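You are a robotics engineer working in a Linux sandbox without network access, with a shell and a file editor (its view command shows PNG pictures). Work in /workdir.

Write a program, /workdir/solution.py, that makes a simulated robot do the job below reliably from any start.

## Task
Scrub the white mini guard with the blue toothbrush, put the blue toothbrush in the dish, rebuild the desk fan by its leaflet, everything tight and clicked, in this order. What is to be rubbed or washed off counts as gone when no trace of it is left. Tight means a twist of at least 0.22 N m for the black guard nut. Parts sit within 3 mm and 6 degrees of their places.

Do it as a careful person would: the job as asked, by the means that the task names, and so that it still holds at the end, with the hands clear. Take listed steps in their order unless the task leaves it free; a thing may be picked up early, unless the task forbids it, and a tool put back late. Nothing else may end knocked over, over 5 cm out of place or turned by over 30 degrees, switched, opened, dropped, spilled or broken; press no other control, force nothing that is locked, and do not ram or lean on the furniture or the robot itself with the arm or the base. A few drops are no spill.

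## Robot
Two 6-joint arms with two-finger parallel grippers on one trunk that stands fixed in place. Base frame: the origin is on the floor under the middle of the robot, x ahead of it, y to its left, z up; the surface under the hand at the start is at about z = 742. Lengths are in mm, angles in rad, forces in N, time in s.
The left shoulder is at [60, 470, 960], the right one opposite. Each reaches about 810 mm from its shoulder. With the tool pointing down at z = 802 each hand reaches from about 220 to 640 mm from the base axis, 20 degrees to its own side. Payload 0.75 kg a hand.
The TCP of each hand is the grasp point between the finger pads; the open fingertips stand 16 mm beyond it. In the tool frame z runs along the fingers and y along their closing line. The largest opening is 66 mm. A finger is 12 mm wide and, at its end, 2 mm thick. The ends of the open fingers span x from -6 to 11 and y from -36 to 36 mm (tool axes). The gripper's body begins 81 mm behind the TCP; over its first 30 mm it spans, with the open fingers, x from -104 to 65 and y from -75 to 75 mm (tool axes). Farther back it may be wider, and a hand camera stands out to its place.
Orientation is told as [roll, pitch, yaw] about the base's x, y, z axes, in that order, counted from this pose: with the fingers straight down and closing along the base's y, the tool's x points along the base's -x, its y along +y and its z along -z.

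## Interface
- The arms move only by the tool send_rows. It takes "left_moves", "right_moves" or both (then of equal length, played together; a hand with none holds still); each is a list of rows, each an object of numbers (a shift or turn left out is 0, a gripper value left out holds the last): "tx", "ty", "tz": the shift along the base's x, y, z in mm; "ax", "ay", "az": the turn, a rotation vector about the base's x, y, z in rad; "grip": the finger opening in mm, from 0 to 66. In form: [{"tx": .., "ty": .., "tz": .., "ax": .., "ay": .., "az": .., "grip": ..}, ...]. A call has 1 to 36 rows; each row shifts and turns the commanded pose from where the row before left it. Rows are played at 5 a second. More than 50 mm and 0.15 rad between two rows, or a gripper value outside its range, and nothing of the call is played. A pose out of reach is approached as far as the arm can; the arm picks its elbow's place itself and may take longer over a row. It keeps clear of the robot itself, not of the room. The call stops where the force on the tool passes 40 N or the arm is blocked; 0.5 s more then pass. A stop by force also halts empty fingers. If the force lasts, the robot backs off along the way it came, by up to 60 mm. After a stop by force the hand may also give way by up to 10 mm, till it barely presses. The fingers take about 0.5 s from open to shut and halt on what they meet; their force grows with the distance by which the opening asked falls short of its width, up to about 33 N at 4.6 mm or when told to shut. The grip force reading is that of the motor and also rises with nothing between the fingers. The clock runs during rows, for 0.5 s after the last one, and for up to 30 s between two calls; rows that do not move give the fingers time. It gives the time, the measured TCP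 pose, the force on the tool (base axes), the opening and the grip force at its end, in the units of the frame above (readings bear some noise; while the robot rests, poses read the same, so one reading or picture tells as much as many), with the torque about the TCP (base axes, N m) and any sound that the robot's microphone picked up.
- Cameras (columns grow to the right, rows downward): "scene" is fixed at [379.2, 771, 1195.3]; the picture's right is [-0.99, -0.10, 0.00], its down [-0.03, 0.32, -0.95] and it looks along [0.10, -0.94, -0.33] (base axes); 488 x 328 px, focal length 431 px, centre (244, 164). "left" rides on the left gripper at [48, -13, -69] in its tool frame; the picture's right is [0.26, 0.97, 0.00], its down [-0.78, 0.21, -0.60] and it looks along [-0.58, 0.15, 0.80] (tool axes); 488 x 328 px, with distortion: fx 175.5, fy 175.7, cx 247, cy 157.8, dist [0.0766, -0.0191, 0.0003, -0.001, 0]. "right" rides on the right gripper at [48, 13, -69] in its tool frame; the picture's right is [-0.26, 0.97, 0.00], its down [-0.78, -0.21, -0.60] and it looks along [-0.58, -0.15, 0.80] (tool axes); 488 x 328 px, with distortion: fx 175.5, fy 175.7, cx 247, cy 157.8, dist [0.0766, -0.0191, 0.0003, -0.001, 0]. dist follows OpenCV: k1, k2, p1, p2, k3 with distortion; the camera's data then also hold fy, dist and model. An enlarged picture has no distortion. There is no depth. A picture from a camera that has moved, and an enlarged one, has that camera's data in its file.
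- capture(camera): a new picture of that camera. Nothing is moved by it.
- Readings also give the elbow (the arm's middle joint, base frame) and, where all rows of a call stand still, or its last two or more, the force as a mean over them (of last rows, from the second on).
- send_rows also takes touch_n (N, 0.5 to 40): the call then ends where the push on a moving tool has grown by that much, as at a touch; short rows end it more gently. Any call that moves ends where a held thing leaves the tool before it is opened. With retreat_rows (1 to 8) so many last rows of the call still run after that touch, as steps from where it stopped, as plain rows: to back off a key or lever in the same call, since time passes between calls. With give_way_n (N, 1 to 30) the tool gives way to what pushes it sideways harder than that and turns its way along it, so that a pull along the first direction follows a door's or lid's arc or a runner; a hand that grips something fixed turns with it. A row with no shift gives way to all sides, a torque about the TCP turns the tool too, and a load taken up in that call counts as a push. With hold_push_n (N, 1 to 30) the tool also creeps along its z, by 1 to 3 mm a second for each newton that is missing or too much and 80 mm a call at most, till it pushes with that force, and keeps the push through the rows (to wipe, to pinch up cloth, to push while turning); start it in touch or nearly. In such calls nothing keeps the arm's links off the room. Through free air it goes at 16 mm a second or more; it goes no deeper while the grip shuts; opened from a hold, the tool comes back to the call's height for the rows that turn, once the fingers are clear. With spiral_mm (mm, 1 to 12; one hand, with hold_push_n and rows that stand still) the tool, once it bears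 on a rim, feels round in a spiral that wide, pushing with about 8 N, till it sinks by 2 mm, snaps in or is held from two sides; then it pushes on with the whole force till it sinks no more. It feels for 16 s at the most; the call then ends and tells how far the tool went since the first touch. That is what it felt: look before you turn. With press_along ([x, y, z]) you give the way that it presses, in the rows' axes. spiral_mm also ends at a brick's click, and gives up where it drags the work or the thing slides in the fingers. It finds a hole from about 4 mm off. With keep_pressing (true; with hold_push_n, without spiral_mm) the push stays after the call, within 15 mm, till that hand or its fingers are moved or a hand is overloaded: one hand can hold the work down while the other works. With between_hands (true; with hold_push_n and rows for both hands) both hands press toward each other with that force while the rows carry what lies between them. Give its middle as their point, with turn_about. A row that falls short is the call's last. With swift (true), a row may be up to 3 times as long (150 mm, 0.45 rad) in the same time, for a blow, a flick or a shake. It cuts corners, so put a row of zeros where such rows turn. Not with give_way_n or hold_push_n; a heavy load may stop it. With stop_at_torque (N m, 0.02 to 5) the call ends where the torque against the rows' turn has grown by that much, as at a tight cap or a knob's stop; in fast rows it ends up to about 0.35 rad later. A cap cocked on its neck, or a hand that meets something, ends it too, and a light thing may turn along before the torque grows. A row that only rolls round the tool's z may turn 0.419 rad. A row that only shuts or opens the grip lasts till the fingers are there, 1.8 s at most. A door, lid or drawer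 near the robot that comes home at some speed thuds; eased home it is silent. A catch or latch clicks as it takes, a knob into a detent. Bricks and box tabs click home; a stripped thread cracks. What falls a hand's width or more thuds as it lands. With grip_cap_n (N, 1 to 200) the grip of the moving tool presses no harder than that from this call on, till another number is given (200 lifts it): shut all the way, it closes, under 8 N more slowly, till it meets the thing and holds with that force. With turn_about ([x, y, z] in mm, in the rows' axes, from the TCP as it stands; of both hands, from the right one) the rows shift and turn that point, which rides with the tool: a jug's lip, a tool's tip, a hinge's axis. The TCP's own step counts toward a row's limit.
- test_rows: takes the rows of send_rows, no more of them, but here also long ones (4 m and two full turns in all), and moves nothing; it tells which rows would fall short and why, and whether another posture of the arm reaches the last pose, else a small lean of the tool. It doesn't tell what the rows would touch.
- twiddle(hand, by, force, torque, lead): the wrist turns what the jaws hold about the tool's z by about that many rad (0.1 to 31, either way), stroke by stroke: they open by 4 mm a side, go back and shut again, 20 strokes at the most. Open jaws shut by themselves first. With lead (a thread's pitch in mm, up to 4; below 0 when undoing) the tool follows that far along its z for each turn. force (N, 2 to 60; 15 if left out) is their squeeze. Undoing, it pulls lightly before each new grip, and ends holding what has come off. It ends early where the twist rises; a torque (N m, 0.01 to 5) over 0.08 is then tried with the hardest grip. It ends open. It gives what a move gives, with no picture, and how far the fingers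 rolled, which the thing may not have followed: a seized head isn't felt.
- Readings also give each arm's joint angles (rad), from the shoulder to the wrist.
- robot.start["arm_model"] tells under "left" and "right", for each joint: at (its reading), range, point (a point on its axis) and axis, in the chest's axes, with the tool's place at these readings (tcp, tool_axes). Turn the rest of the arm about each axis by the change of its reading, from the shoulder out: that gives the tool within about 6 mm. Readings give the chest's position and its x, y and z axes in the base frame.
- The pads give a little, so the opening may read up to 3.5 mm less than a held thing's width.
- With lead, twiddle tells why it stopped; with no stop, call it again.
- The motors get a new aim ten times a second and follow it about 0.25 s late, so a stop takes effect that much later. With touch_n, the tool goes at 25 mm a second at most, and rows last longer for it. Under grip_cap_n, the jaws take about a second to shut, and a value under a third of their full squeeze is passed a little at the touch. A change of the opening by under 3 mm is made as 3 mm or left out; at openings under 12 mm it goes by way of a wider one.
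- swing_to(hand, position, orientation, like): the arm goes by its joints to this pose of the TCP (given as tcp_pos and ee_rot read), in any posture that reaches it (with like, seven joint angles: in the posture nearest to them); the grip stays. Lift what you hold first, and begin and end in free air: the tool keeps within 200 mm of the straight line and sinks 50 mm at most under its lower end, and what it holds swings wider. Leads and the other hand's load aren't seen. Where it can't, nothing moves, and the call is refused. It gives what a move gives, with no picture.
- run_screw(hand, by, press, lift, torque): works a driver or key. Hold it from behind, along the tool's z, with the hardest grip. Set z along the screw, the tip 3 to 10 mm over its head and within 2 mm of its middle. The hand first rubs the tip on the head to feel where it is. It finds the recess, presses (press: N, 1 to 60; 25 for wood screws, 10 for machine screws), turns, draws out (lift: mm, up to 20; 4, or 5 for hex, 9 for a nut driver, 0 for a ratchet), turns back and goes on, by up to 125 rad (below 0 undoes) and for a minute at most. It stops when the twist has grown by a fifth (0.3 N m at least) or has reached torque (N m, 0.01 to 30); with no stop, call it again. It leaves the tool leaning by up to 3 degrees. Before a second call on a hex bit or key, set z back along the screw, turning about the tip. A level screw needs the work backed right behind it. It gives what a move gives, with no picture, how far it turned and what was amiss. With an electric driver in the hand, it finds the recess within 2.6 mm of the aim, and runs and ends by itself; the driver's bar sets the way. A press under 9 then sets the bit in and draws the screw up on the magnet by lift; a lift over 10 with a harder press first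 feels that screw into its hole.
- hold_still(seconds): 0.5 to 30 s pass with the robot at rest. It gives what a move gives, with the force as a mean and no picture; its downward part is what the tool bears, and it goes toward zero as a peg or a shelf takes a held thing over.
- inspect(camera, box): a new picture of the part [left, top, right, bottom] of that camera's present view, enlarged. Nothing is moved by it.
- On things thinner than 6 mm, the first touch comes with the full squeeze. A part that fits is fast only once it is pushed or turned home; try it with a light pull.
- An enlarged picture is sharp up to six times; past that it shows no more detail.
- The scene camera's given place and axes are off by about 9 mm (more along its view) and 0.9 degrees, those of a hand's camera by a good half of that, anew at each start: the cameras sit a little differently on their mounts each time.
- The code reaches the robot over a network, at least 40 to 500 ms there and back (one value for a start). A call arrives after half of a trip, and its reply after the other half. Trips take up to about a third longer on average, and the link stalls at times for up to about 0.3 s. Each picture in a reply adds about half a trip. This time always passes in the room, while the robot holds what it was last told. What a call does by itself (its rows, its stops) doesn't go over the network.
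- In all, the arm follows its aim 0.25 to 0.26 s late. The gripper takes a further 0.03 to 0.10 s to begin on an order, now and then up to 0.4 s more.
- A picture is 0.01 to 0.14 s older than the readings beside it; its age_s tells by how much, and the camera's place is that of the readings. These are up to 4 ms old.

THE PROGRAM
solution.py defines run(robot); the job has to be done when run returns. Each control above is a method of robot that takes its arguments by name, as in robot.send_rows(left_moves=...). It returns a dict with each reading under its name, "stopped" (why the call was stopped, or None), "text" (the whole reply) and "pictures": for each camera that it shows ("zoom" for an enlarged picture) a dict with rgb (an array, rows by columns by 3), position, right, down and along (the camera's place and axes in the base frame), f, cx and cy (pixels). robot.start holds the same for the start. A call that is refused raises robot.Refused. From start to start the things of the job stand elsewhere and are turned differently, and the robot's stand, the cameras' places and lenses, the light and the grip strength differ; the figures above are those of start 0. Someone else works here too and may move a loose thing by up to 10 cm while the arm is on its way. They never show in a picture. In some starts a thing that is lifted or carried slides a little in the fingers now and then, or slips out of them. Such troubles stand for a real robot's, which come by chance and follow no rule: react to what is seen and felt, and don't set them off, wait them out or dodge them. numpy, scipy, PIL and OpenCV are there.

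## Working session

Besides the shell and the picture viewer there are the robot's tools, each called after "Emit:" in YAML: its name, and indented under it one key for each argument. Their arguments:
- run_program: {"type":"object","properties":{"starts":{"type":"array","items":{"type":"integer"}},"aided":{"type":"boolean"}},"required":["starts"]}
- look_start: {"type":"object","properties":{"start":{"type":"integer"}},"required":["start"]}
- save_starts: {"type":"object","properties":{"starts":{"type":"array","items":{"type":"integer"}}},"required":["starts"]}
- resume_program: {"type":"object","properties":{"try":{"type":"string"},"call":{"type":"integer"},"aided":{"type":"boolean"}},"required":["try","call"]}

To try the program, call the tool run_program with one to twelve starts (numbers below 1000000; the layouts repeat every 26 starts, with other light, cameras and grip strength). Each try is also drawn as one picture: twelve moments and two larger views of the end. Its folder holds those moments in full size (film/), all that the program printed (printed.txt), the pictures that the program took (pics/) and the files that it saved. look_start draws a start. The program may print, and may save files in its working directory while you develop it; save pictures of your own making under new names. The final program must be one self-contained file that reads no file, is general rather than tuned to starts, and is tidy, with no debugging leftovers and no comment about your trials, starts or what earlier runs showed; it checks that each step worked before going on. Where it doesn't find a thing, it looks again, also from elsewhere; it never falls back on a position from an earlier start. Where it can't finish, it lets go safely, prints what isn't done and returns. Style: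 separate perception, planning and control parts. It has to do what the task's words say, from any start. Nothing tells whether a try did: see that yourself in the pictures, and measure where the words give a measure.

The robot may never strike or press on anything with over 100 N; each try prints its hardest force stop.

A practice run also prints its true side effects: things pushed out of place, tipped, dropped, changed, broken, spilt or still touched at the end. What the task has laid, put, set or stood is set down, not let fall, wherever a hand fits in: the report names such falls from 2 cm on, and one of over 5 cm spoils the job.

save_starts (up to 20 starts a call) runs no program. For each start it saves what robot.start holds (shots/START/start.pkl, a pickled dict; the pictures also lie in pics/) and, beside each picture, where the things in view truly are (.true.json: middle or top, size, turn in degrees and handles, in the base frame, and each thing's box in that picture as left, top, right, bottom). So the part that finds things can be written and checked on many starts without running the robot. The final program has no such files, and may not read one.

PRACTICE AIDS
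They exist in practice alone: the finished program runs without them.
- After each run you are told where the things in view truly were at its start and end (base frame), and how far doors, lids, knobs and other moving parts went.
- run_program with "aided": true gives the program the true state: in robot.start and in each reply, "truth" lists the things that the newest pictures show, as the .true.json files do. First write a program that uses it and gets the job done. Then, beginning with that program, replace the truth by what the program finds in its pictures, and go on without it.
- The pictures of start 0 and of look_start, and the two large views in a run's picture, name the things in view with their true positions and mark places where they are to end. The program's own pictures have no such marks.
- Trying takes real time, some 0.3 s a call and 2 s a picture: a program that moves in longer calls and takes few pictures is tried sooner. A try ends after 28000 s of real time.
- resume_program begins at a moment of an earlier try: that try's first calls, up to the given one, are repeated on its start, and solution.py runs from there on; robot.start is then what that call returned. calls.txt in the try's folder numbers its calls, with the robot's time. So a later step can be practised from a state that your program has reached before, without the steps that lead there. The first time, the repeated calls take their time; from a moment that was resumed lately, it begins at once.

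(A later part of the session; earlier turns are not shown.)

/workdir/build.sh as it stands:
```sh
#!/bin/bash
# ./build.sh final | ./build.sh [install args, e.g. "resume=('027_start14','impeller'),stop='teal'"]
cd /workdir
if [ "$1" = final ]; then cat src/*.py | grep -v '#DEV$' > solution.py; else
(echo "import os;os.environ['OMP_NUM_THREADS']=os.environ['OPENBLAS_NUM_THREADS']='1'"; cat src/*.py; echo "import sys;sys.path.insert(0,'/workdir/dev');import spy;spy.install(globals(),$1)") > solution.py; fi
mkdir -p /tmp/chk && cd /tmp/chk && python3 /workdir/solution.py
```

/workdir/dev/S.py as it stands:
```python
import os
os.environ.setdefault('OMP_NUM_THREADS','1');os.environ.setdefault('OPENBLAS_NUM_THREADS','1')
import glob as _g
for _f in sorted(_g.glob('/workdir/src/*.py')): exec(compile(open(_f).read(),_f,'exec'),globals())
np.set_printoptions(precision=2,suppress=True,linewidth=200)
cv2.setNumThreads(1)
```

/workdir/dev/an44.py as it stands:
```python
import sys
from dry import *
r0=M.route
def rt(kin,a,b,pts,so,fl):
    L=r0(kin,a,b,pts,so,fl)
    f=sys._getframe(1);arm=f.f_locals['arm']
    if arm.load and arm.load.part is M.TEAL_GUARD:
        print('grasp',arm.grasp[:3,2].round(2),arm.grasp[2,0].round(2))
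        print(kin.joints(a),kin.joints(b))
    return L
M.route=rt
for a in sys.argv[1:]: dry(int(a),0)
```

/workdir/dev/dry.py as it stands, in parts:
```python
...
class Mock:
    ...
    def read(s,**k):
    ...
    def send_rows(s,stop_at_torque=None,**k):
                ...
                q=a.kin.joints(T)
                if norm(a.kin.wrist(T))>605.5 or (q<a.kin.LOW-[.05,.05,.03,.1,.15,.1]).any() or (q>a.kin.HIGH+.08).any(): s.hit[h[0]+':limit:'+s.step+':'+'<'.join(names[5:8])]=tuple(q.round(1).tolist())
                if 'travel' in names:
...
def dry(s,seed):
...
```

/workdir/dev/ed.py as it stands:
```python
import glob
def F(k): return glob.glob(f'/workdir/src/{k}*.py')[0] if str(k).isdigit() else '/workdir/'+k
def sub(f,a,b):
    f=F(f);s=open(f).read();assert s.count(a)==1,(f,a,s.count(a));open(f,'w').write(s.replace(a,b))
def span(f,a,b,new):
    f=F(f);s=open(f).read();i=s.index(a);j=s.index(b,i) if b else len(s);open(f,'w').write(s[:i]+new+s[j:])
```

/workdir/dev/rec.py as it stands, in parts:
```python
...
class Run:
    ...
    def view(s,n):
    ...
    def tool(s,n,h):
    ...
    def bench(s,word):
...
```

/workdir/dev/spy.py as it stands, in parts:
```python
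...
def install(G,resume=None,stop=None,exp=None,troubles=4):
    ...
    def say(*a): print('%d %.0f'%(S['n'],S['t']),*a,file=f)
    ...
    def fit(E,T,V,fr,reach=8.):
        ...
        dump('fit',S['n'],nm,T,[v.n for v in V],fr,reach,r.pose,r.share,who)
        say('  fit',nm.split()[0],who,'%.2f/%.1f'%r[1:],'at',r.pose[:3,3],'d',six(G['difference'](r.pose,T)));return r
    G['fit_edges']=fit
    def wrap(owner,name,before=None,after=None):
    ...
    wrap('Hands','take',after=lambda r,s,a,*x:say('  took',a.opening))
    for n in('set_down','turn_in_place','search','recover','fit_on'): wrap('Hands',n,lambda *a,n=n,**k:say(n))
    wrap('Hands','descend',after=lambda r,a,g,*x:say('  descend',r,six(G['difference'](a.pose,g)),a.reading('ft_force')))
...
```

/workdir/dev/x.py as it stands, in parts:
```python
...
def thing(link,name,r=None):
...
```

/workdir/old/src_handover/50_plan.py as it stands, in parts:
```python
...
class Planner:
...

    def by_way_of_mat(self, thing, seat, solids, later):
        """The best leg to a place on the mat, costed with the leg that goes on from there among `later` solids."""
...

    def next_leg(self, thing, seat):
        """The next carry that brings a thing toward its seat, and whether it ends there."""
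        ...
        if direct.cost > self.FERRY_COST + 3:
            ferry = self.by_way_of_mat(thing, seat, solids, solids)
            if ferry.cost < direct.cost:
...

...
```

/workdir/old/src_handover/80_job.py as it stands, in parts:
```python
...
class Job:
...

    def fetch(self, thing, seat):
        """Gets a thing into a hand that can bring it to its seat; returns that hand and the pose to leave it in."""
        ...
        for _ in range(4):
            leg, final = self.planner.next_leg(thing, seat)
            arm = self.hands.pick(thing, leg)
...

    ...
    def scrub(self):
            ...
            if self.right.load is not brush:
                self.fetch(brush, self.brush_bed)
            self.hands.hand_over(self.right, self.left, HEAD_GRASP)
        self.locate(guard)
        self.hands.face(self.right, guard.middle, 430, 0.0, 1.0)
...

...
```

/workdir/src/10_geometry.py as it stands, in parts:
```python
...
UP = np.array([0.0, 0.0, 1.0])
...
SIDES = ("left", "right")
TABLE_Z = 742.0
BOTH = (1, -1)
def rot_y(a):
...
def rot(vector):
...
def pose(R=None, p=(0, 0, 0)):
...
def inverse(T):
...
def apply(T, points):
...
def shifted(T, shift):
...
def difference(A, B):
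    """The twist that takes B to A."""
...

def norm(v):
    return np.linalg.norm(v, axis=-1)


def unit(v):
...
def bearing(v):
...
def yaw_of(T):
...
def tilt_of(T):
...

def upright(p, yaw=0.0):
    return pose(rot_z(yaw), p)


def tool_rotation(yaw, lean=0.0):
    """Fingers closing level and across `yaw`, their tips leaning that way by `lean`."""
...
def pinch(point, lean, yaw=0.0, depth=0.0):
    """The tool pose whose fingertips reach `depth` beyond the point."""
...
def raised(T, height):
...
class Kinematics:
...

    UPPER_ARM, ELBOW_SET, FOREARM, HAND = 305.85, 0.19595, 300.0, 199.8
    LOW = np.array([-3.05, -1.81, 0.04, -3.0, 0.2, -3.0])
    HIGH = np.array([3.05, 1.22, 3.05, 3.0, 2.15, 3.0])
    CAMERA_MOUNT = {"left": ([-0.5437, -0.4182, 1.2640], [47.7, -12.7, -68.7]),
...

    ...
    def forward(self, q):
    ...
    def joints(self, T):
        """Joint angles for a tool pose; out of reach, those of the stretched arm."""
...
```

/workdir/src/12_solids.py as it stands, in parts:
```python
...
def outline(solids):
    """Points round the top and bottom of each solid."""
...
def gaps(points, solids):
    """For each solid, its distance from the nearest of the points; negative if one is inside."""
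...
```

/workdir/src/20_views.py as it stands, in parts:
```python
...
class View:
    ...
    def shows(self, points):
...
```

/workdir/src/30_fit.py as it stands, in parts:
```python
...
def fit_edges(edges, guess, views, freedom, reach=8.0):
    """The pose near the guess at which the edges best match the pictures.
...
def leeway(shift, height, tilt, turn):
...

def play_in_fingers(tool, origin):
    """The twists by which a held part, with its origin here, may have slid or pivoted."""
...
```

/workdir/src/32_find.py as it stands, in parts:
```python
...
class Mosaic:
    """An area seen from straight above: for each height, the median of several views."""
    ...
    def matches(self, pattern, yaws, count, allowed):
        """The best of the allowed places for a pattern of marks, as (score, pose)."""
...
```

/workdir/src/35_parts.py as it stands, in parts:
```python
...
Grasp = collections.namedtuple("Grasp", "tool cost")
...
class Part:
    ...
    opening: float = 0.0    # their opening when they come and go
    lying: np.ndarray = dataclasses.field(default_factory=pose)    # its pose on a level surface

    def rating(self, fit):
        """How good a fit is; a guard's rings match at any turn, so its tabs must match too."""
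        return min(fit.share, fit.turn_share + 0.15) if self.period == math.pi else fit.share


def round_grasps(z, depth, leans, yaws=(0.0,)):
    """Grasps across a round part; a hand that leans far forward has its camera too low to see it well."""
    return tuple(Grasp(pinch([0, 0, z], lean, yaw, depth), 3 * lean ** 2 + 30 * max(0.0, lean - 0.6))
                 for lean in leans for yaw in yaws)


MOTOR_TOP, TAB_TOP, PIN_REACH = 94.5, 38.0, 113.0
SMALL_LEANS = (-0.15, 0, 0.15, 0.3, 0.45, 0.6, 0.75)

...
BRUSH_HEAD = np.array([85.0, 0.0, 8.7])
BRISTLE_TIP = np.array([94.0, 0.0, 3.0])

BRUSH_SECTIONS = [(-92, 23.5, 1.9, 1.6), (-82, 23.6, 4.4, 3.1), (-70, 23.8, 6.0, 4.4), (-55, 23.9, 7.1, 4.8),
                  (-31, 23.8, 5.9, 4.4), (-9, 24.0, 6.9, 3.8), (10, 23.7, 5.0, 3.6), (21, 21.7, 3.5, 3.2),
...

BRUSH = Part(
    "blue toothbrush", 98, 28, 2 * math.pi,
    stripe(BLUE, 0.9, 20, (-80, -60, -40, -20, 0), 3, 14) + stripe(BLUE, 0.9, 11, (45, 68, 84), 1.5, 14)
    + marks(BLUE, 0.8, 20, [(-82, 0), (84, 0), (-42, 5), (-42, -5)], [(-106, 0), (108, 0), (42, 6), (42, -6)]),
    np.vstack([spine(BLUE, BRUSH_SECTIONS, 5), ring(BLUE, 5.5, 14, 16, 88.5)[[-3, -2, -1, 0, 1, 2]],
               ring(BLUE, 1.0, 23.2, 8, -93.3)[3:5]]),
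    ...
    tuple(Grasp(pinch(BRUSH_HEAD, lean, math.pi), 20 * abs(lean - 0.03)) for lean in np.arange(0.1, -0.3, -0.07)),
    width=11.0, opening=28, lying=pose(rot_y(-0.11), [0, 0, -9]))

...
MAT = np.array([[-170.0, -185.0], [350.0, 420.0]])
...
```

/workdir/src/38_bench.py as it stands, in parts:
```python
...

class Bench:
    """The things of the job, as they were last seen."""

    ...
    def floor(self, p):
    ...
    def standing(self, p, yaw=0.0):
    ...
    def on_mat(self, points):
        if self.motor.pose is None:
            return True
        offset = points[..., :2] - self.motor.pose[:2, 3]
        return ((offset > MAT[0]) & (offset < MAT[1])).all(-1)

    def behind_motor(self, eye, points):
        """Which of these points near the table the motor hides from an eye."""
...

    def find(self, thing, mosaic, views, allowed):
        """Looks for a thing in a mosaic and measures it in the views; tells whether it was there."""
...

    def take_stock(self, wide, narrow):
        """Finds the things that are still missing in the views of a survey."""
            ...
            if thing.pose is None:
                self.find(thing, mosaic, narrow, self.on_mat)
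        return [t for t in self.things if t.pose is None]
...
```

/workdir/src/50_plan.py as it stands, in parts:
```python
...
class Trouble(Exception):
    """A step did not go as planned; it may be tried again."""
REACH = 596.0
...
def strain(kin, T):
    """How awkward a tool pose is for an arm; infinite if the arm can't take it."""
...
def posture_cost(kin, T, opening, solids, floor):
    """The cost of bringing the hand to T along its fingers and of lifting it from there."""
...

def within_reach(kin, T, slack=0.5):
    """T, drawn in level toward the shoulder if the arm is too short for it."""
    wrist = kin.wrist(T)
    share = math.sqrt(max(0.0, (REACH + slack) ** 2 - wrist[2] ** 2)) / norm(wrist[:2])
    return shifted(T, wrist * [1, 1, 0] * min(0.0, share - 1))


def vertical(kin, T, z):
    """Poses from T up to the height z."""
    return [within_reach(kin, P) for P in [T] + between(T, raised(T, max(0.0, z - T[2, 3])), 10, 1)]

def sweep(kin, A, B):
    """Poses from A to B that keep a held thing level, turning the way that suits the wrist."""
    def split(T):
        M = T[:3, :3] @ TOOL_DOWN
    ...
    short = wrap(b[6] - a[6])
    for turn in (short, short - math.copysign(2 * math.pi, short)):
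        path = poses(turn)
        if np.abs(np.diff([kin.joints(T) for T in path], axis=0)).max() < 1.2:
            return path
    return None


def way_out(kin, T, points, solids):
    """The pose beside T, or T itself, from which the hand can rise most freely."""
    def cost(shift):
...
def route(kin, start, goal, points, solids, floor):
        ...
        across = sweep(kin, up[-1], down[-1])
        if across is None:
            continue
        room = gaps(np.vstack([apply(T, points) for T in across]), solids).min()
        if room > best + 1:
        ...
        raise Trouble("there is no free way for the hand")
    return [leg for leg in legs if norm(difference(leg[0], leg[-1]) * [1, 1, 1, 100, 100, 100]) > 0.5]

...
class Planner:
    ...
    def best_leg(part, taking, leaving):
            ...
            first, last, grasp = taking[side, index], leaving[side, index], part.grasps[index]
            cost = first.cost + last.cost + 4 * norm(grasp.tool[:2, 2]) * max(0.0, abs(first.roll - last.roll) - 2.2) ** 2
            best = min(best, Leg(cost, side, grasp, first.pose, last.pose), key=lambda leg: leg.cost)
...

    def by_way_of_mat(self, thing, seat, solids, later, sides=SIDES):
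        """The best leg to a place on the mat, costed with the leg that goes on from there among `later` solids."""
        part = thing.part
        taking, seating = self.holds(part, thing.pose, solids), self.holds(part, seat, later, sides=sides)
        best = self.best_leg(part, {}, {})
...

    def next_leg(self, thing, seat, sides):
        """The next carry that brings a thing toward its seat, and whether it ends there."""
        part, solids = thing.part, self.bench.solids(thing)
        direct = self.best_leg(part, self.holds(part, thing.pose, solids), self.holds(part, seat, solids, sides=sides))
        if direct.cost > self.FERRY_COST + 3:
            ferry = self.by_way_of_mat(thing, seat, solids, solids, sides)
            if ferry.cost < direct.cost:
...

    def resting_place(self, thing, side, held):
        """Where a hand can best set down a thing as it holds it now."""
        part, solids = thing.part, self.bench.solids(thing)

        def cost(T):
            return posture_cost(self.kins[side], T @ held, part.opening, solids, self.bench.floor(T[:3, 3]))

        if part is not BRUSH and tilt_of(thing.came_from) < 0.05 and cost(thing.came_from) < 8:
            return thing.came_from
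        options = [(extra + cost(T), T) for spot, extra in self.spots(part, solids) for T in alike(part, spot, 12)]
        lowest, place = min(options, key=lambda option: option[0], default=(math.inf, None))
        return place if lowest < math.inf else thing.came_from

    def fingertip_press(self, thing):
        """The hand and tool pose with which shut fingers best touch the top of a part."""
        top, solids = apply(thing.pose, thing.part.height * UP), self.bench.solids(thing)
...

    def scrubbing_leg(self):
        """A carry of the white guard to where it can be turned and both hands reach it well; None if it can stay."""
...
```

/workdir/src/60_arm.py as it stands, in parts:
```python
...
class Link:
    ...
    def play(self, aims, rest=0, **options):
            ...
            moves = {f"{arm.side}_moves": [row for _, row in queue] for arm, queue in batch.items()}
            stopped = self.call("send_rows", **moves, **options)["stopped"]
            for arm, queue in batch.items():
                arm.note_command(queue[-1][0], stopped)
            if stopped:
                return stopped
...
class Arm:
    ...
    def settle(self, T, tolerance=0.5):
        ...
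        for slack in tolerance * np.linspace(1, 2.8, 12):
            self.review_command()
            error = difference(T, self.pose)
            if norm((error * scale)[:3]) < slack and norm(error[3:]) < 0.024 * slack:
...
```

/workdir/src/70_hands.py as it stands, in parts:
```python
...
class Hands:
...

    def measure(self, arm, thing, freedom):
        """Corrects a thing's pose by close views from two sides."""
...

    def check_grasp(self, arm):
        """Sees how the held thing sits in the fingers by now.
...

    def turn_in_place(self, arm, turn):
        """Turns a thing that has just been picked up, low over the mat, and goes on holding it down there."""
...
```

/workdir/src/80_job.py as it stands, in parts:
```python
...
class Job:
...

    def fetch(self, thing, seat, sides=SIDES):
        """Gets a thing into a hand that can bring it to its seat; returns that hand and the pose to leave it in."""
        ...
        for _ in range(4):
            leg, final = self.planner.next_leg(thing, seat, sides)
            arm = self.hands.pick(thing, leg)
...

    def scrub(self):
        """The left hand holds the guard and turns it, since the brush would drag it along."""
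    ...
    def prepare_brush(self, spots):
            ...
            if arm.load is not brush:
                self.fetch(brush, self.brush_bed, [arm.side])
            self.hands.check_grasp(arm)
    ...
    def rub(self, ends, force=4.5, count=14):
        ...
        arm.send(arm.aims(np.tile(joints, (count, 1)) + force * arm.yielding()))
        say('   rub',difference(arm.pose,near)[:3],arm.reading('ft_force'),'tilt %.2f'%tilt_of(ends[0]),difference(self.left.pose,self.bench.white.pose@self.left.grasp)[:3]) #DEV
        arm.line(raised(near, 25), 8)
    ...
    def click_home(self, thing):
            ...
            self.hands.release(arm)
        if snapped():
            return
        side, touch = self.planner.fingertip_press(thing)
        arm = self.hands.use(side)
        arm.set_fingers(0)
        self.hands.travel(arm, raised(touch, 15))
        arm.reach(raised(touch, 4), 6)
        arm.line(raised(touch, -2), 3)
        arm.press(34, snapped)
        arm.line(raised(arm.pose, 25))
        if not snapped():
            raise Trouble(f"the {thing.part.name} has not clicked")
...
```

View /workdir/v/a.png

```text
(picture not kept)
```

```bash
cd /workdir/dev; python3 - <<'E'
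from rec import *
for r,n in(('050_start79',757),('050_start85',795),('050_start99',837)):
    R=Run(r);print(R.rows[n][3]['right_joint angles'])
E
cat > /tmp/e.py <<'E'
from ed import *
sub(10,"LOW = np.array([-3.05, -1.81, 0.04, -3.0, 0.2, -3.0])","LOW = np.array([-3.0, -1.76, 0.1, -2.9, 0.2, -2.85])")
sub(10,"HIGH = np.array([3.05, 1.22, 3.05, 3.0, 2.15, 3.0])","HIGH = np.array([3.0, 1.22, 3.0, 2.9, 2.05, 2.85])")
span(50,"def within_reach(","def vertical(",'''def within_reach(kin, T, slack=0.5):
    """T, drawn in level toward the shoulder if the arm is too short for it, and tilted if the wrist can't bend so far."""
    wrist = kin.wrist(T)
    share = math.sqrt(max(0.0, (REACH + slack) ** 2 - wrist[2] ** 2)) / norm(wrist[:2])
    q = kin.joints(shifted(T, wrist * [1, 1, 0] * min(0.0, share - 1)))
    q[4] = min(q[4], kin.HIGH[4] + 0.02)
    return kin.forward(q)


''')
span(50,'    """Poses from A to B that keep a held thing level, turning the way that suits the wrist."""','    def split(','''    """Poses from A to B that keep a held thing level if the wrist allows it, whichever way it has to turn."""
''')
span(50,"    for turn in (short, short - math","def way_out(",'''    for turn in (short, short - math.copysign(2 * math.pi, short)):
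        path = poses(turn)
        q = np.array([kin.joints(T) for T in path])
        if np.abs(np.diff(q, axis=0)).max() < 0.8 and np.abs(q[:, 3::2]).max() <= max(2.95, np.abs(q[[0, -1], 3::2]).max()):
            return path
    return [kin.forward(angles) for angles in np.linspace(kin.joints(A), kin.joints(B), 50)]


''')
sub(50,'''        if across is None:
            continue
''','')
sub(50,"4 * norm(grasp.tool[:2, 2]) * max(0.0, abs(first.roll - last.roll) - 2.2) ** 2","15 * norm(grasp.tool[:2, 2]) ** 2 * max(0.0, abs(first.roll - last.roll) - 2.2) ** 2")
sub(60,'''            stopped = self.call("send_rows", **moves, **options)["stopped"]
''','''            stopped = self.call("send_rows", **moves, **options)["stopped"]
            if not stopped and not all(is_near(arm.read_pose, queue[-1][0], 50) for arm, queue in batch.items()):
                stopped = "it fell short"
''')
sub(10,'''def norm(v):''','''def is_near(A, B, distance):
    """Whether two poses are within a distance, a turn counting as 100 mm for each radian."""
    return norm(difference(A, B) * [1, 1, 1, 100, 100, 100]) < distance


def norm(v):''')
sub(50,"if norm(difference(leg[0], leg[-1]) * [1, 1, 1, 100, 100, 100]) > 0.5]","if not is_near(leg[0], leg[-1], 0.5)]")
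sub(60,'''            self.review_command()
''','''            if not is_near(T, self.pose, 28):
                raise Trouble(f"the {self.side} hand has not got to its place")
            self.review_command()
''')
span(50,"    def resting_place(","    def fingertip_press(",'''    def resting_place(self, thing, side, held):
        """Where a hand can best set down a thing as it holds it now, so that it is easy to take again."""
        part, solids = thing.part, self.bench.solids(thing)

        def cost(T):
            return posture_cost(self.kins[side], T @ held, part.opening, solids, self.bench.floor(T[:3, 3]))

        if part is not BRUSH and tilt_of(thing.came_from) < 0.05 and cost(thing.came_from) < 8:
            return thing.came_from
        options = [(extra + least(self.holds(part, spot, solids, 12, part.hands)), min(alike(part, spot, 12), key=cost))
                   for spot, extra in self.spots(part, solids)]
        lowest, place = min(((extra + cost(T), T) for extra, T in options), key=lambda o: o[0], default=(math.inf, None))
        return place if lowest < math.inf else thing.came_from

''')
sub(35,'''    lying: np''','''    hands: tuple = SIDES    # those that may bring it to its place
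    lying: np''')
sub(35,"width=11.0, opening=28,",'width=11.0, opening=28, hands=("right",),')
sub(50,"def by_way_of_mat(self, thing, seat, solids, later, sides=SIDES):","def by_way_of_mat(self, thing, seat, solids, later):")
sub(50,"self.holds(part, seat, later, sides=sides)","self.holds(part, seat, later, sides=part.hands)")
sub(50,"def next_leg(self, thing, seat, sides):","def next_leg(self, thing, seat):")
sub(50,"self.holds(part, seat, solids, sides=sides)","self.holds(part, seat, solids, sides=part.hands)")
sub(50,"self.by_way_of_mat(thing, seat, solids, solids, sides)","self.by_way_of_mat(thing, seat, solids, solids)")
sub(80,"def fetch(self, thing, seat, sides=SIDES):","def fetch(self, thing, seat):")
sub(80,"next_leg(thing, seat, sides)","next_leg(thing, seat)")
s=open(F(80)).read().replace("self.brush_bed, [arm.side])","self.brush_bed)");open(F(80),'w').write(s)
sub('dev/dry.py',"(q<a.kin.LOW-[.05,.05,.03,.1,.15,.1]).any() or (q>a.kin.HIGH+.08).any()","(q<a.kin.LOW-[.05,.05,.03,.1,.12,.15]).any() or (q>a.kin.HIGH+[0,.005,0,.1,.06,.15]).any()")
E
python3 - < /tmp/e.py; (python3 an44.py 3 1 4 > /tmp/a 2>&1 &  python3 an44.py 7 12 17 >/tmp/b 2>&1; wait; cat /tmp/a /tmp/b)
```

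```text
[0.428, 0.97, 0.0, 0.571, 0.71, 2.189, 1.072]
[0.25, 0.981, 0.0, 0.548, 0.709, 2.194, 1.103]
[0.435, 0.963, 0.0, 0.597, 0.733, 2.192, 1.0]
grasp [ 0.55 -0.55 -0.62] 0.78
[0.53 1.14 0.82 0.61 0.36 2.4 ] [0.54 1.05 0.47 0.89 1.79 1.46]
3 whL0 blR7 wwworL22 orR11 whL0 nuL2 yeL2 teR16 orL20 orR13 orR3  1008s/25
grasp [-0.46  0.46 -0.76] -0.64
[ 0.47  1.12  0.75  0.35  0.63 -0.53] [ 1.02  0.78  0.88 -0.68  1.66  1.8 ]
1 whL0 blR3 wwwwworR15 orL11 whR0 nuL4 yeL3 teR10 orR7 orR3  1020s/14
grasp [ 0.68 -0.39 -0.62] 0.78
[0.48 1.18 0.75 0.86 0.57 2.  ] [1.06 0.97 1.1  1.06 0.45 1.8 ]
grasp [ 0.68 -0.39 -0.62] 0.78
[1.06 0.97 1.1  1.06 0.45 1.8 ] [1.06 0.97 1.1  1.06 0.45 1.8 ]
grasp [-0.28  0.49 -0.83] -0.56
[ 0.54  0.48  1.99  0.84  0.86 -2.18] [ 0.9   0.65  1.05  0.11  0.84 -0.19]
4 whL0 blR11 wwwwwworL21 whR0 nuL2 yeL1 teR21 teL2 orL20 orR13 orL4  1132s/28
grasp [ 0.55 -0.55 -0.62] 0.78
[0.25 1.09 0.93 0.98 0.5  1.87] [ 0.89  0.61  1.29 -0.9   1.45 -1.25]
7 whL0 blR8 wwworR15 orR15 whR0 nuL8 nuR0 yeL37 yeR1 teR12 orR5 orR2  1025s/23
grasp [-0.46  0.46 -0.76] -0.64
[ 0.47  1.12  0.75  0.35  0.63 -0.53] [ 1.02  0.78  0.88 -0.68  1.66  1.8 ]
12 whL0 blR3 wwwworR17 orL14 whL2 nuL3 yeL4 teR10 orR7 orR3  1007s/14
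grasp [ 0.55 -0.55 -0.62] 0.78
[0.53 1.14 0.82 0.61 0.36 2.4 ] [0.55 1.05 0.47 0.89 1.79 1.46]
17 whL0 blR16 wwwwwworL21 orL12 whR0 nuL2 yeL2 teR16 orL20 orR13 orL4  1113s/24
```

```bash
cd /workdir/dev; cat > /tmp/e.py <<'E'
from ed import *
sub(10,"2.9, 2.05, 2.85]","2.9, 2.1, 2.85]")
sub(30,'''def play_in_fingers(''','''def fit_loosely(edges, guess, views):
    """Like fit_edges, for a part whose height and slant are hardly known."""
    for freedom in (leeway(5, 0.1, 0.001, 0.04), leeway(0.1, 12, 0.12, 0.001)) * 2 + (leeway(3, 3, 0.1, 0.03),):
        fit = fit_edges(edges, guess, views, freedom, 12)
        guess = fit.pose
    return fit


def play_in_fingers(''')
sub(35,'''    lying: np.ndarray = dataclasses.field(default_factory=pose)    # its pose on a level surface
''','''    lying: np.ndarray = dataclasses.field(default_factory=pose)    # its pose on a level surface
    tumbles: tuple = (pose(),)                                     # how it may have turned over from there
''')
sub(35,'''BRUSH_SECTIONS =''','''BRUSH_AXIS = pose(rot_y(0.08), [0, 0, 20])
BRUSH_HANDLE = np.array([-40.0, 0.0, 23.8])
BRUSH_SECTIONS =''')
sub(35,"BRISTLE_TIP = np.array([94.0, 0.0, 3.0])\n\n","BRISTLE_TIP = np.array([94.0, 0.0, 3.0])\n")
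sub(35,"lying=pose(rot_y(-0.11), [0, 0, -9]))",'''lying=pose(rot_y(-0.11), [0, 0, -9]),
    tumbles=tuple(BRUSH_AXIS @ pose(rot([k * math.pi / 2, 0, 0])) @ inverse(BRUSH_AXIS) for k in range(4)))''')
sub(10,'''def upright(''','''def roll_of(T):
    return math.atan2(T[2, 1], T[2, 2])


def upright(''')
E
python3 - < /tmp/e.py; cat > e1.py <<'E'
h=job.hands;b=job.bench;br=b.brush;arm=job.right
job.fetch(br,job.brush_bed);h.put_back(br)
def look():
    V=[]
    for turn in(-.8,.8):
        h.face(arm,br.middle,220,turn,.35,.2);V.append(h.glance(arm,br))
    F=[fit_loosely(BRUSH.edges,br.pose@t,V) for t in BRUSH.tumbles]
    say('HYP',*['%.2f@%.2f'%(f.share,roll_of(f.pose)) for f in F]);br.pose=max(F,key=lambda f:f.share).pose;say('POSE',apply(br.pose,BRUSH_HANDLE),'%.2f'%yaw_of(br.pose))
look()
for sgn in(1,-1,-1,-1,-1,-1):
    way=sgn*unit(np.cross(UP,br.pose[:3,0]));c=apply(br.pose,(-52,0,23.8));top=c+math.hypot(7*br.pose[2,1],4.8*br.pose[2,2])*UP
    T=min((pinch(top-3*way,0,bearing(way)+a) for a in(0,math.pi)),key=lambda T:strain(arm.kin,T))
    arm.set_fingers(0);h.travel(arm,raised(T,20));arm.reach(raised(T,4),6,1);arm.line(raised(T,-4),3);say('POSE down',six(difference(arm.pose,T)),arm.reading('ft_force'))
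    arm.line(shifted(T,19*way-7*UP),3);say('POSE end',six(difference(arm.pose,T)),arm.reading('ft_force'));arm.line(raised(arm.pose,25),6);arm.set_fingers(66);look()
E
cd ..; ./build.sh "resume=('050_start79','scrub'),exp='e1.py'"
```

```text
(no output)
```

Emit:
resume_program:
  try: "050_start79"
  call: 76

```text
start 79: the program ran to its end; ended at 172 s after 50 calls; force stops 0; side effects: none; picture: runs/051_start79/film.png
truly, at the start (base frame, mm): blue toothbrush middle [470.0, -243.0, 759.0], turned -178.0 degrees; white mini guard middle [409.0, 166.0, 769.0], turned -88.0 degrees; dish top [325.0, -121.0, 746.0], turned -90.0 degrees; teal front guard middle [675.0, -111.0, 765.0], turned -180.0 degrees; black guard nut middle [619.0, 303.0, 749.0], turned -3.0 degrees; yellow impeller middle [641.0, 184.0, 762.0], turned 90.0 degrees; orange rim cap middle [536.0, -181.0, 750.0], turned 6.0 degrees; orange rim cap middle [381.0, 24.0, 750.0], turned 11.0 degrees; dish middle [325.0, -121.0, 748.0], turned -90.0 degrees; stator middle [460.0, 751.0, 763.0], turned -90.0 degrees; brush rest middle [441.0, -244.0, 752.0], turned -88.0 degrees; blue bearing cover middle [380.0, 554.0, 754.0], turned 90.0 degrees; brass thumb nut middle [315.0, 506.0, 749.0], turned 90.0 degrees; rear motor frame middle [490.0, 566.0, 796.0], turned -90.0 degrees; black capacitor middle [377.0, 468.0, 757.0], turned -90.0 degrees; brass thumb nut middle [315.0, 454.0, 749.0], turned 90.0 degrees
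truly, at the end (base frame, mm): blue toothbrush middle [617.0, -261.0, 748.0], turned -1.0 degrees; white mini guard middle [409.0, 166.0, 769.0], turned -88.0 degrees; dish top [325.0, -121.0, 746.0], turned -90.0 degrees; teal front guard middle [675.0, -111.0, 765.0], turned -180.0 degrees; black guard nut middle [619.0, 303.0, 749.0], turned -3.0 degrees; yellow impeller middle [641.0, 184.0, 762.0], turned 90.0 degrees; orange rim cap middle [536.0, -181.0, 750.0], turned 6.0 degrees; orange rim cap middle [381.0, 24.0, 750.0], turned 11.0 degrees; white lead middle [637.0, -386.0, 751.0]; blue lead middle [565.0, -386.0, 751.0]; red lead middle [709.0, -386.0, 751.0]; brown lead middle [493.0, -386.0, 751.0]; brush rest middle [441.0, -244.0, 752.0], turned -88.0 degrees; white plug middle [619.0, -479.0, 770.0], turned 90.0 degrees; blue plug middle [583.0, -479.0, 770.0], turned 90.0 degrees; brass thumb nut middle [315.0, 454.0, 749.0], turned 90.0 degrees
CRASH
```

```bash
cd /workdir; grep -E "HYP|POSE|CRASH|Error|\*\*" -A0 runs/051*/trace.txt | grep -v '^--'; tail -3 runs/051*/trace.txt
```

```text
120 156 HYP 0.98@-0.00 0.39@1.56 0.50@-3.06 0.36@-1.68
120 156 POSE [ 664.2 -259.7  748.6] 3.13
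126 172 CRASH Traceback (most recent call last):
    n=S['n'];r=g(*a,**k);S['used']=S['n']-n
    raise Trouble(f"the {self.side} hand has not got to its place")
<run_path>.Trouble: the right hand has not got to its place
```

```bash
cd /workdir/dev; python3 - <<'E'
s=open('e1.py').read()
s=s.replace("h.put_back(br)","h.set_down(arm,min((T for T,c in job.planner.spots(BRUSH,b.solids(br)) if c<1.2),key=lambda T:norm(T[:2,3]-[400,-260])+200*abs(yaw_of(T))))")
open('e1.py','w').write(s)
E
```

```text
(no output)
```

Emit:
resume_program:
  try: "050_start79"
  call: 76

```text
start 79: the program ran to its end; ended at 142 s after 28 calls; force stops 0; side effects: sf brush is still touched; picture: runs/052_start79/film.png
truly, at the start (base frame, mm): blue toothbrush middle [470.0, -243.0, 759.0], turned -178.0 degrees; white mini guard middle [409.0, 166.0, 769.0], turned -88.0 degrees; dish top [325.0, -121.0, 746.0], turned -90.0 degrees; teal front guard middle [675.0, -111.0, 765.0], turned -180.0 degrees; black guard nut middle [619.0, 303.0, 749.0], turned -3.0 degrees; yellow impeller middle [641.0, 184.0, 762.0], turned 90.0 degrees; orange rim cap middle [536.0, -181.0, 750.0], turned 6.0 degrees; orange rim cap middle [381.0, 24.0, 750.0], turned 11.0 degrees; dish middle [325.0, -121.0, 748.0], turned -90.0 degrees; stator middle [460.0, 751.0, 763.0], turned -90.0 degrees; brush rest middle [441.0, -244.0, 752.0], turned -88.0 degrees; blue bearing cover middle [380.0, 554.0, 754.0], turned 90.0 degrees; brass thumb nut middle [315.0, 506.0, 749.0], turned 90.0 degrees; rear motor frame middle [490.0, 566.0, 796.0], turned -90.0 degrees; black capacitor middle [377.0, 468.0, 757.0], turned -90.0 degrees; brass thumb nut middle [315.0, 454.0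, 749.0], turned 90.0 degrees
truly, at the end (base frame, mm): blue toothbrush middle [551.0, -279.0, 752.0], turned 179.0 degrees; white mini guard middle [409.0, 166.0, 769.0], turned -88.0 degrees; dish top [325.0, -121.0, 746.0], turned -90.0 degrees; teal front guard middle [675.0, -111.0, 765.0], turned -180.0 degrees; black guard nut middle [619.0, 303.0, 749.0], turned -3.0 degrees; yellow impeller middle [641.0, 184.0, 762.0], turned 90.0 degrees; orange rim cap middle [536.0, -181.0, 750.0], turned 6.0 degrees; orange rim cap middle [381.0, 24.0, 750.0], turned 11.0 degrees; white lead middle [637.0, -386.0, 751.0]; blue lead middle [565.0, -386.0, 751.0]; red lead middle [709.0, -386.0, 751.0]; brown lead middle [493.0, -386.0, 751.0]; brush rest middle [441.0, -244.0, 752.0], turned -88.0 degrees; white plug middle [619.0, -479.0, 770.0], turned 90.0 degrees; blue plug middle [583.0, -479.0, 770.0], turned 90.0 degrees; brass thumb nut middle [315.0, 454.0, 749.0], turned 90.0 degrees
CRASH
```

```bash
cd /workdir; grep -E "HYP|POSE|CRASH|Error|\*\*" -A0 runs/052*/trace.txt | grep -v '^--'; tail -2 runs/052*/trace.txt
```

```text
104 142 CRASH Traceback (most recent call last):
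    n=S['n'];r=g(*a,**k);S['used']=S['n']-n
<run_path>.Trouble: the right hand has not got to its place
```

```bash
cd /workdir/dev; cat > /tmp/e.py <<'E'
from ed import *
sub(35,'''BRUSH = Part(
''','''
def brush_roll(angle):
    return BRUSH_AXIS @ pose(rot([angle, 0, 0])) @ inverse(BRUSH_AXIS)


BRUSH = Part(
''')
sub(35,"tuple(BRUSH_AXIS @ pose(rot([k * math.pi / 2, 0, 0])) @ inverse(BRUSH_AXIS) for k in range(4))","tuple(brush_roll(k * math.pi / 2) for k in range(4))")
span(50,"    def fingertip_press(","    def scrubbing_leg(",'''    def best_touch(self, thing, poses):
        """The hand and the one of these tool poses with which shut fingers best touch a thing; None if there is none."""
        solids, options = self.bench.solids(thing), list(itertools.product(SIDES, poses))
        costs = [10 * norm(T[:2, 2]) ** 2 + posture_cost(self.kins[side], raised(T, 8), 0, solids, TABLE_Z) for side, T in options]
        return options[int(np.argmin(costs))] if min(costs) < math.inf else None

    def pressing_touch(self, thing):
        top = apply(thing.pose, thing.part.height * UP)
        return self.best_touch(thing, [pose(tool_rotation(yaw, lean), top) @ pose(p=[-min(7.0, 2.5 + 25 * lean), 0, -16])
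                                       for lean in np.arange(0, 0.8, 0.1) for yaw in np.arange(-3, 3, 0.25)])

    def rolling_touch(self, way):
        """The touch on the brush's handle from which it can be rolled this way; None unless it lies free on the mat."""
        brush, T = self.bench.brush, self.bench.brush.pose
        body, solids = apply(T, outline(BRUSH.solids)), self.bench.solids(brush)
        if body[:, 2].max() > self.bench.floor(T[:3, 3]) + 32 or gaps(np.vstack([body, body + 9 * way]), solids).min() < 0:
            return None
        top = apply(T, BRUSH_HANDLE) + math.hypot(6.4 * T[2, 1], 4.6 * T[2, 2]) * UP - 3 * way
        return self.best_touch(brush, [pose(rot(slant * way), top) @ pinch([0, 0, 0], 0, bearing(s * way))
                                       for slant in np.arange(-0.6, 0.7, 0.15) for s in BOTH])

    def rescuing_leg(self):
        """A carry by the handle that takes the brush, however it lies, to a free place on the mat."""
        brush, solids = self.bench.brush, self.bench.solids(self.bench.brush)
        roll = roll_of(brush.pose)
        handle = dataclasses.replace(BRUSH, grasps=[
            Grasp(pose(rot([slant - roll, 0, 0]), BRUSH_HANDLE + [x, 0, 0]) @ pinch([0, 0, 0], lean, yaw, 2.5),
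                  3 * lean ** 2 + 30 * slant ** 2 + abs(x) / 15)
            for x, slant, lean, yaw in itertools.product((-25, 0, 30), (-0.3, 0, 0.3), np.arange(-0.75, 0.8, 0.25), (0, math.pi))])
        taking, best = self.holds(handle, brush.pose, solids), self.best_leg(handle, {}, {})
        spots = [(3 * extra + min(30, least(self.holds(BRUSH, spot, solids, sides=BRUSH.hands))), spot)
                 for spot, extra in self.spots(BRUSH, solids)]
        for cost, spot in sorted(spots, key=lambda option: option[0]):
            if cost + least(taking) < best.cost:
                leg = self.best_leg(handle, taking, self.holds(handle, spot @ brush_roll(roll), solids))
                best = min(best, leg._replace(cost=leg.cost + cost), key=lambda leg: leg.cost)
        if best.cost == math.inf:
            raise Trouble("no hand can get at the toothbrush")
        return best

''')
sub(80,'''        side, touch = self.planner.fingertip_press(thing)
        arm = self.hands.use(side)
        arm.set_fingers(0)
        self.hands.travel(arm, raised(touch, 15))
        arm.reach(raised(touch, 4), 6)
        arm.line(raised(touch, -2), 3)
        arm.press(34, snapped)
        arm.line(raised(arm.pose, 25))
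        if not snapped():''','''        if not snapped() and (touch := self.planner.pressing_touch(thing)):
            arm = self.hands.touch(*touch)
            arm.press(34, snapped)
            arm.line(raised(arm.pose, 25))
        if not snapped():''')
sub(80,'''        if snapped():
            return
''','')
sub(70,'''    def turn_in_place(''','''    def touch(self, side, place):
        """Lays the tips of the shut fingers on something from above; returns the arm."""
        arm = self.use(side)
        arm.set_fingers(0)
        self.travel(arm, raised(place, 15))
        arm.reach(raised(place, 4), 6)
        arm.line(raised(place, -2), 3)
        return arm

    def turn_in_place(''')
sub(80,'''    def scrub(self):''','''    def fetch_brush(self):
        """Gets the brush into the right hand by its head. If it has been dropped, it is first laid on its bristles."""
        brush = self.bench.brush
        self.hands.put_back(brush)
        self.locate(brush)
        for _ in range(8):
            roll = roll_of(brush.pose)
            way = math.copysign(1, roll) * unit(np.cross(UP, brush.pose[:3, 0]))
            if abs(roll) < 0.35 and least(self.planner.holds(BRUSH, brush.pose, self.bench.solids(brush), sides=BRUSH.hands)) < 30:
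                self.fetch(brush, self.brush_bed)
                return
            if abs(roll) >= 0.35 and (touch := self.planner.rolling_touch(way)):
                arm = self.hands.touch(*touch)
                for shift in (-4 * UP, 19 * way - 7 * UP, 19 * way + 25 * UP):
                    arm.line(shifted(touch[1], shift), 3)
            else:
                leg = self.planner.rescuing_leg()
                self.hands.set_down(self.hands.pick(brush, leg), leg.end)
            self.hands.examine(brush)
        raise Trouble("the toothbrush does not come to lie on its bristles")

    def scrub(self):''')
sub(80,'''                self.fetch(brush, self.brush_bed)
            self.hands.check_grasp(arm)''','''                self.fetch_brush()
            self.hands.check_grasp(arm)''')
sub(80,'''                return
            self.fetch(brush, self.brush_bed)
''','''                return
            self.fetch_brush()
''')
span(70,"    def measure(self, arm, thing, freedom):","    def check_grasp(",'''    def two_views(self, arm, thing):
        views = []
        for turn in (-0.8, 0.8):
            self.face(arm, thing.middle, 150 + 0.8 * thing.part.radius, turn, 0.35, 0.2)
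            views.append(self.glance(arm, thing))
        return views

    def measure(self, arm, thing, freedom):
        """Corrects a thing's pose by close views from two sides."""
        self.match(thing, self.two_views(arm, thing), freedom)

    def watcher(self, point):
        """The arm that is best placed to look at a point, with its fingers out of the way."""
        arm = self.use(min(self.arms.values(), key=lambda a: norm(point - a.kin.shoulder)).side)
        if arm.load is None and arm.opening < 60:
            arm.set_fingers(66)
        return arm

    def examine(self, thing):
        """Sees from close by how a thing lies that may have tipped or turned over."""
        part, views = thing.part, self.two_views(self.watcher(thing.middle), thing)
        fit = max((fit_loosely(part.edges, thing.pose @ tumble, views) for tumble in part.tumbles), key=part.rating)
        say('   examined',part.name,'%.2f'%part.rating(fit),fit.pose[:3,3],'yaw %.2f roll %.2f tilt %.2f'%(yaw_of(fit.pose),roll_of(fit.pose),tilt_of(fit.pose))) #DEV
        if part.rating(fit) < GOOD_FIT:
            raise Lost(thing)
        thing.pose, thing.lost = self.bench.levelled(part, fit.pose), False

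    def search(self, thing):
        """Looks for a lost thing round where it was last seen, then all over the bench."""
        centre = self.bench.standing(thing.middle)[:3, 3]
        arm, wide, narrow = self.watcher(centre), [], []
        for turn, lean in ((-1.4, 0.1), (-0.6, 0.2), (0.0, -0.1), (0.6, 0.2), (1.4, 0.1)):
            self.face(arm, centre, 360, turn, lean, 0.33)
            wide.append(arm.picture())
            narrow.append(arm.enlarged(Arm.STEADY_BOX))
        if not self.bench.find_again(thing, wide, narrow, centre[:2] + [[-140], [140]]):
            for arm in self.arms.values():
                self.park(arm)
            if not self.bench.find_again(thing, *self.survey(), self.bench.motor.pose[:2, 3] + MAT + [[-40], [40]]):
                raise Trouble(f"the {thing.part.name} can't be found")
        self.examine(thing)

''')
span(38,"    def find(self, thing, mosaic, views, allowed):","    def take_stock(",'''    def levelled(self, part, T):
        """A measured pose, made exactly level if the part lies on the mat."""
        foot = T @ inverse(part.lying)
        on_mat = tilt_of(foot) < 0.03 + 1.5 / part.radius and abs(foot[2, 3] - self.floor(foot[:3, 3])) < 4
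        return upright(foot[:3, 3], yaw_of(foot)) @ part.lying if on_mat else T

    def best_match(self, thing, mosaic, views, allowed, fitting, best=0.23):
        """The worth and pose of the best match for a thing in a mosaic that the views bear out."""
        part, found = thing.part, None
        twins = [t.pose for t in self.things if t.part is part and t is not thing and t.pose is not None]
        yaws = np.arange(0, part.period, 6 / part.radius) if part.period else [0.0]
        for score, guess in mosaic.matches(part.pattern, yaws, 4, allowed):
            if score > max(0.52, math.sqrt(best)):
                clear = [view for view in views if not self.behind_motor(view.eye, apply(guess, part.height * UP))]
                fit = fitting(part, guess, clear or views)
                worth = score ** 2 * part.rating(fit)
                if worth > best and all(norm(difference(fit.pose, twin)[:3]) > 12 for twin in twins):
                    best, found = worth, fit.pose
        return best, found

    def find_again(self, thing, wide, narrow, area):
        """Looks for a thing that may have been moved or dropped, even onto something; tells whether it was in the area."""
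        best, rim = 0.23, thing.part.radius + 80
        for height in (0, 25, 60, 95, 130):
            mosaic = Mosaic(wide, area[0] - rim, area[1] + rim, self.plane[2] + height, self.behind_motor)
            best, found = self.best_match(thing, mosaic, narrow, functools.partial(inside, area), Part.fit_tumbled, best)
            if found is not None:
                thing.pose = found
            if best > 0.5:
                break
        return best > 0.23

''')
sub(38,"                self.find(thing, mosaic, narrow, self.on_mat)","                thing.pose = self.best_match(thing, mosaic, narrow, self.on_mat, Part.fit_standing)[1]")
span(38,"        if self.motor.pose is None:\n            return True\n        offset","    def behind_motor",'''        return self.motor.pose is None or inside(self.motor.pose[:2, 3] + MAT, points)

''')
sub(38,'''class Bench:''','''def inside(area, points):
    return ((points[..., :2] > area[0]) & (points[..., :2] < area[1])).all(-1)


class Bench:''')
sub(35,'''if self.period == math.pi else fit.share
''','''if self.period == math.pi else fit.share

    def fit_standing(self, guess, views):
        return fit_edges(self.edges, guess, views, leeway(4, 2, 0.005, 0.04 if self.period else 0.001), 10)

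    def fit_tumbled(self, guess, views):
        """The best fit if the part may lie aslant, at another height or turned over."""
        views = sorted(views, key=lambda view: -view.shows(apply(guess, self.edges[None, :, :3])).mean().round(1))[:6]
        fits = [fit_loosely(self.edges, guess @ tumble, views) for tumble in self.tumbles]
        return max([self.fit_standing(guess, views)] + fits, key=self.rating)
''')
sub(70,"fit = max((fit_loosely(part.edges, thing.pose @ tumble, views) for tumble in part.tumbles), key=part.rating)","fit = part.fit_tumbled(thing.pose, views)")
sub('dev/spy.py',"        say('  fit',nm.split()[0]","        if sys._getframe(1).f_code.co_name!='fit_loosely' or fr[2,2]==3: say('  fit',nm.split()[0]")
sub('dev/spy.py',"six(G['difference'](r.pose,T)));return r","six(G['difference'](r.pose,T)))\n        return r")
sub('dev/spy.py',"('set_down','turn_in_place',","('set_down','touch','turn_in_place',")
E
python3 - < /tmp/e.py; cat > e1.py <<'E'
h=job.hands;b=job.bench;br=b.brush;arm=job.right
job.fetch(br,job.brush_bed);h.put_back(br);h.examine(br)
for sgn in(1,-1,-1,-1,1,1):
    way=sgn*unit(np.cross(UP,br.pose[:3,0]));t=job.planner.rolling_touch(way);arm=h.touch(*t)
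    for shift in (-4 * UP, 19 * way - 7 * UP, 19 * way + 25 * UP):
        arm.line(shifted(t[1], shift), 3)
        if shift[2]<0: say('POSE',six(difference(arm.pose,t[1])),arm.reading('ft_force'))
    h.examine(br)
E
cd ..; ./build.sh "resume=('050_start79','scrub'),exp='e1.py'"
```

```text
(no output)
```

Emit:
resume_program:
  try: "050_start79"
  call: 76

```text
start 79: the program ran to its end; ended at 368 s after 173 calls; force stops 0; side effects: none; picture: runs/053_start79/film.png
truly, at the start (base frame, mm): blue toothbrush middle [470.0, -243.0, 759.0], turned -178.0 degrees; white mini guard middle [409.0, 166.0, 769.0], turned -88.0 degrees; dish top [325.0, -121.0, 746.0], turned -90.0 degrees; teal front guard middle [675.0, -111.0, 765.0], turned -180.0 degrees; black guard nut middle [619.0, 303.0, 749.0], turned -3.0 degrees; yellow impeller middle [641.0, 184.0, 762.0], turned 90.0 degrees; orange rim cap middle [536.0, -181.0, 750.0], turned 6.0 degrees; orange rim cap middle [381.0, 24.0, 750.0], turned 11.0 degrees; dish middle [325.0, -121.0, 748.0], turned -90.0 degrees; stator middle [460.0, 751.0, 763.0], turned -90.0 degrees; brush rest middle [441.0, -244.0, 752.0], turned -88.0 degrees; blue bearing cover middle [380.0, 554.0, 754.0], turned 90.0 degrees; brass thumb nut middle [315.0, 506.0, 749.0], turned 90.0 degrees; rear motor frame middle [490.0, 566.0, 796.0], turned -90.0 degrees; black capacitor middle [377.0, 468.0, 757.0], turned -90.0 degrees; brass thumb nut middle [315.0, 454.0, 749.0], turned 90.0 degrees
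truly, at the end (base frame, mm): blue toothbrush middle [618.0, -264.0, 748.0], turned -2.0 degrees; white mini guard middle [409.0, 166.0, 769.0], turned -88.0 degrees; dish top [325.0, -121.0, 746.0], turned -90.0 degrees; teal front guard middle [675.0, -111.0, 765.0], turned -180.0 degrees; black guard nut middle [619.0, 303.0, 749.0], turned -3.0 degrees; yellow impeller middle [641.0, 184.0, 762.0], turned 90.0 degrees; orange rim cap middle [536.0, -181.0, 750.0], turned 6.0 degrees; orange rim cap middle [381.0, 24.0, 750.0], turned 11.0 degrees; blue lead middle [565.0, -386.0, 751.0]; white lead middle [637.0, -386.0, 751.0]; red lead middle [709.0, -386.0, 751.0]; brown lead middle [493.0, -386.0, 751.0]; white plug middle [619.0, -479.0, 770.0], turned 90.0 degrees; blue plug middle [583.0, -479.0, 770.0], turned 90.0 degrees; brush rest middle [441.0, -244.0, 752.0], turned -88.0 degrees; brass thumb nut middle [315.0, 454.0, 749.0], turned 90.0 degrees
```

```bash
cd /workdir; grep -E "examined|POSE|CRASH|Error|\*\*" -A0 runs/053*/trace.txt | grep -v '^--'; tail -2 runs/053*/trace.txt
```

```text
117 154    examined blue toothbrush 0.97 [ 622.6 -262.2  730.5] yaw 3.11 roll -0.00 tilt 0.11
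132 173 POSE 0.7 -0.7 1.7 /0 -4 -4 [-0.1, 0.5, 2.0]
133 176 POSE -1.0 -9.7 1.6 /4 -13 13 [1.3, 2.7, 2.5]
142 193    examined blue toothbrush 0.95 [ 622.5 -262.5  730.4] yaw 3.11 roll -0.00 tilt 0.11
155 210 POSE 2.0 -0.1 1.2 /5 -9 0 [-0.4, -0.4, 6.2]
156 213 POSE 4.9 14.2 1.7 /3 -14 -7 [-2.5, -2.4, 4.3]
165 229    examined blue toothbrush 0.98 [ 622.5 -262.1  730.5] yaw 3.11 roll 0.00 tilt 0.12
174 243 POSE 1.5 0.3 1.4 /4 -5 -2 [-3.1, -1.3, 2.0]
175 245 POSE 5.6 10.9 1.2 /-1 -10 -11 [-4.8, -3.2, 5.2]
184 262    examined blue toothbrush 0.97 [ 622.6 -261.7  729.8] yaw 3.11 roll 0.00 tilt 0.11
192 274 POSE 1.3 0.2 1.7 /2 -9 -2 [0.9, 0.4, 5.3]
193 276 POSE 5.5 9.6 1.4 /1 -13 -10 [-5.0, -2.9, 5.2]
202 294    examined blue toothbrush 0.97 [ 623.3 -261.2  730.7] yaw 3.12 roll 0.00 tilt 0.12
216 312 POSE 1.6 0.1 0.8 /2 -11 2 [-0.3, 1.0, 7.6]
217 314 POSE 0.9 -8.5 0.7 /13 -16 15 [3.7, 2.8, 1.9]
226 331    examined blue toothbrush 0.97 [ 623.1 -261.2  730.1] yaw 3.11 roll 0.00 tilt 0.11
239 348 POSE 0.5 0.7 1.7 /0 -6 -1 [-5.8, -2.0, 3.7]
240 350 POSE -0.2 -8.3 1.4 /7 -17 11 [4.5, 3.7, 0.8]
249 367    examined blue toothbrush 0.98 [ 623.3 -261.6  730.7] yaw 3.11 roll 0.00 tilt 0.12
249 367   fit blue fit_tumbled 0.98/1.0 at [ 623.3 -261.6  730.7] d 0.2 -0.4 0.5 /0 5 -2
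249 367    examined blue toothbrush 0.98 [ 623.3 -261.6  730.7] yaw 3.11 roll 0.00 tilt 0.12
```

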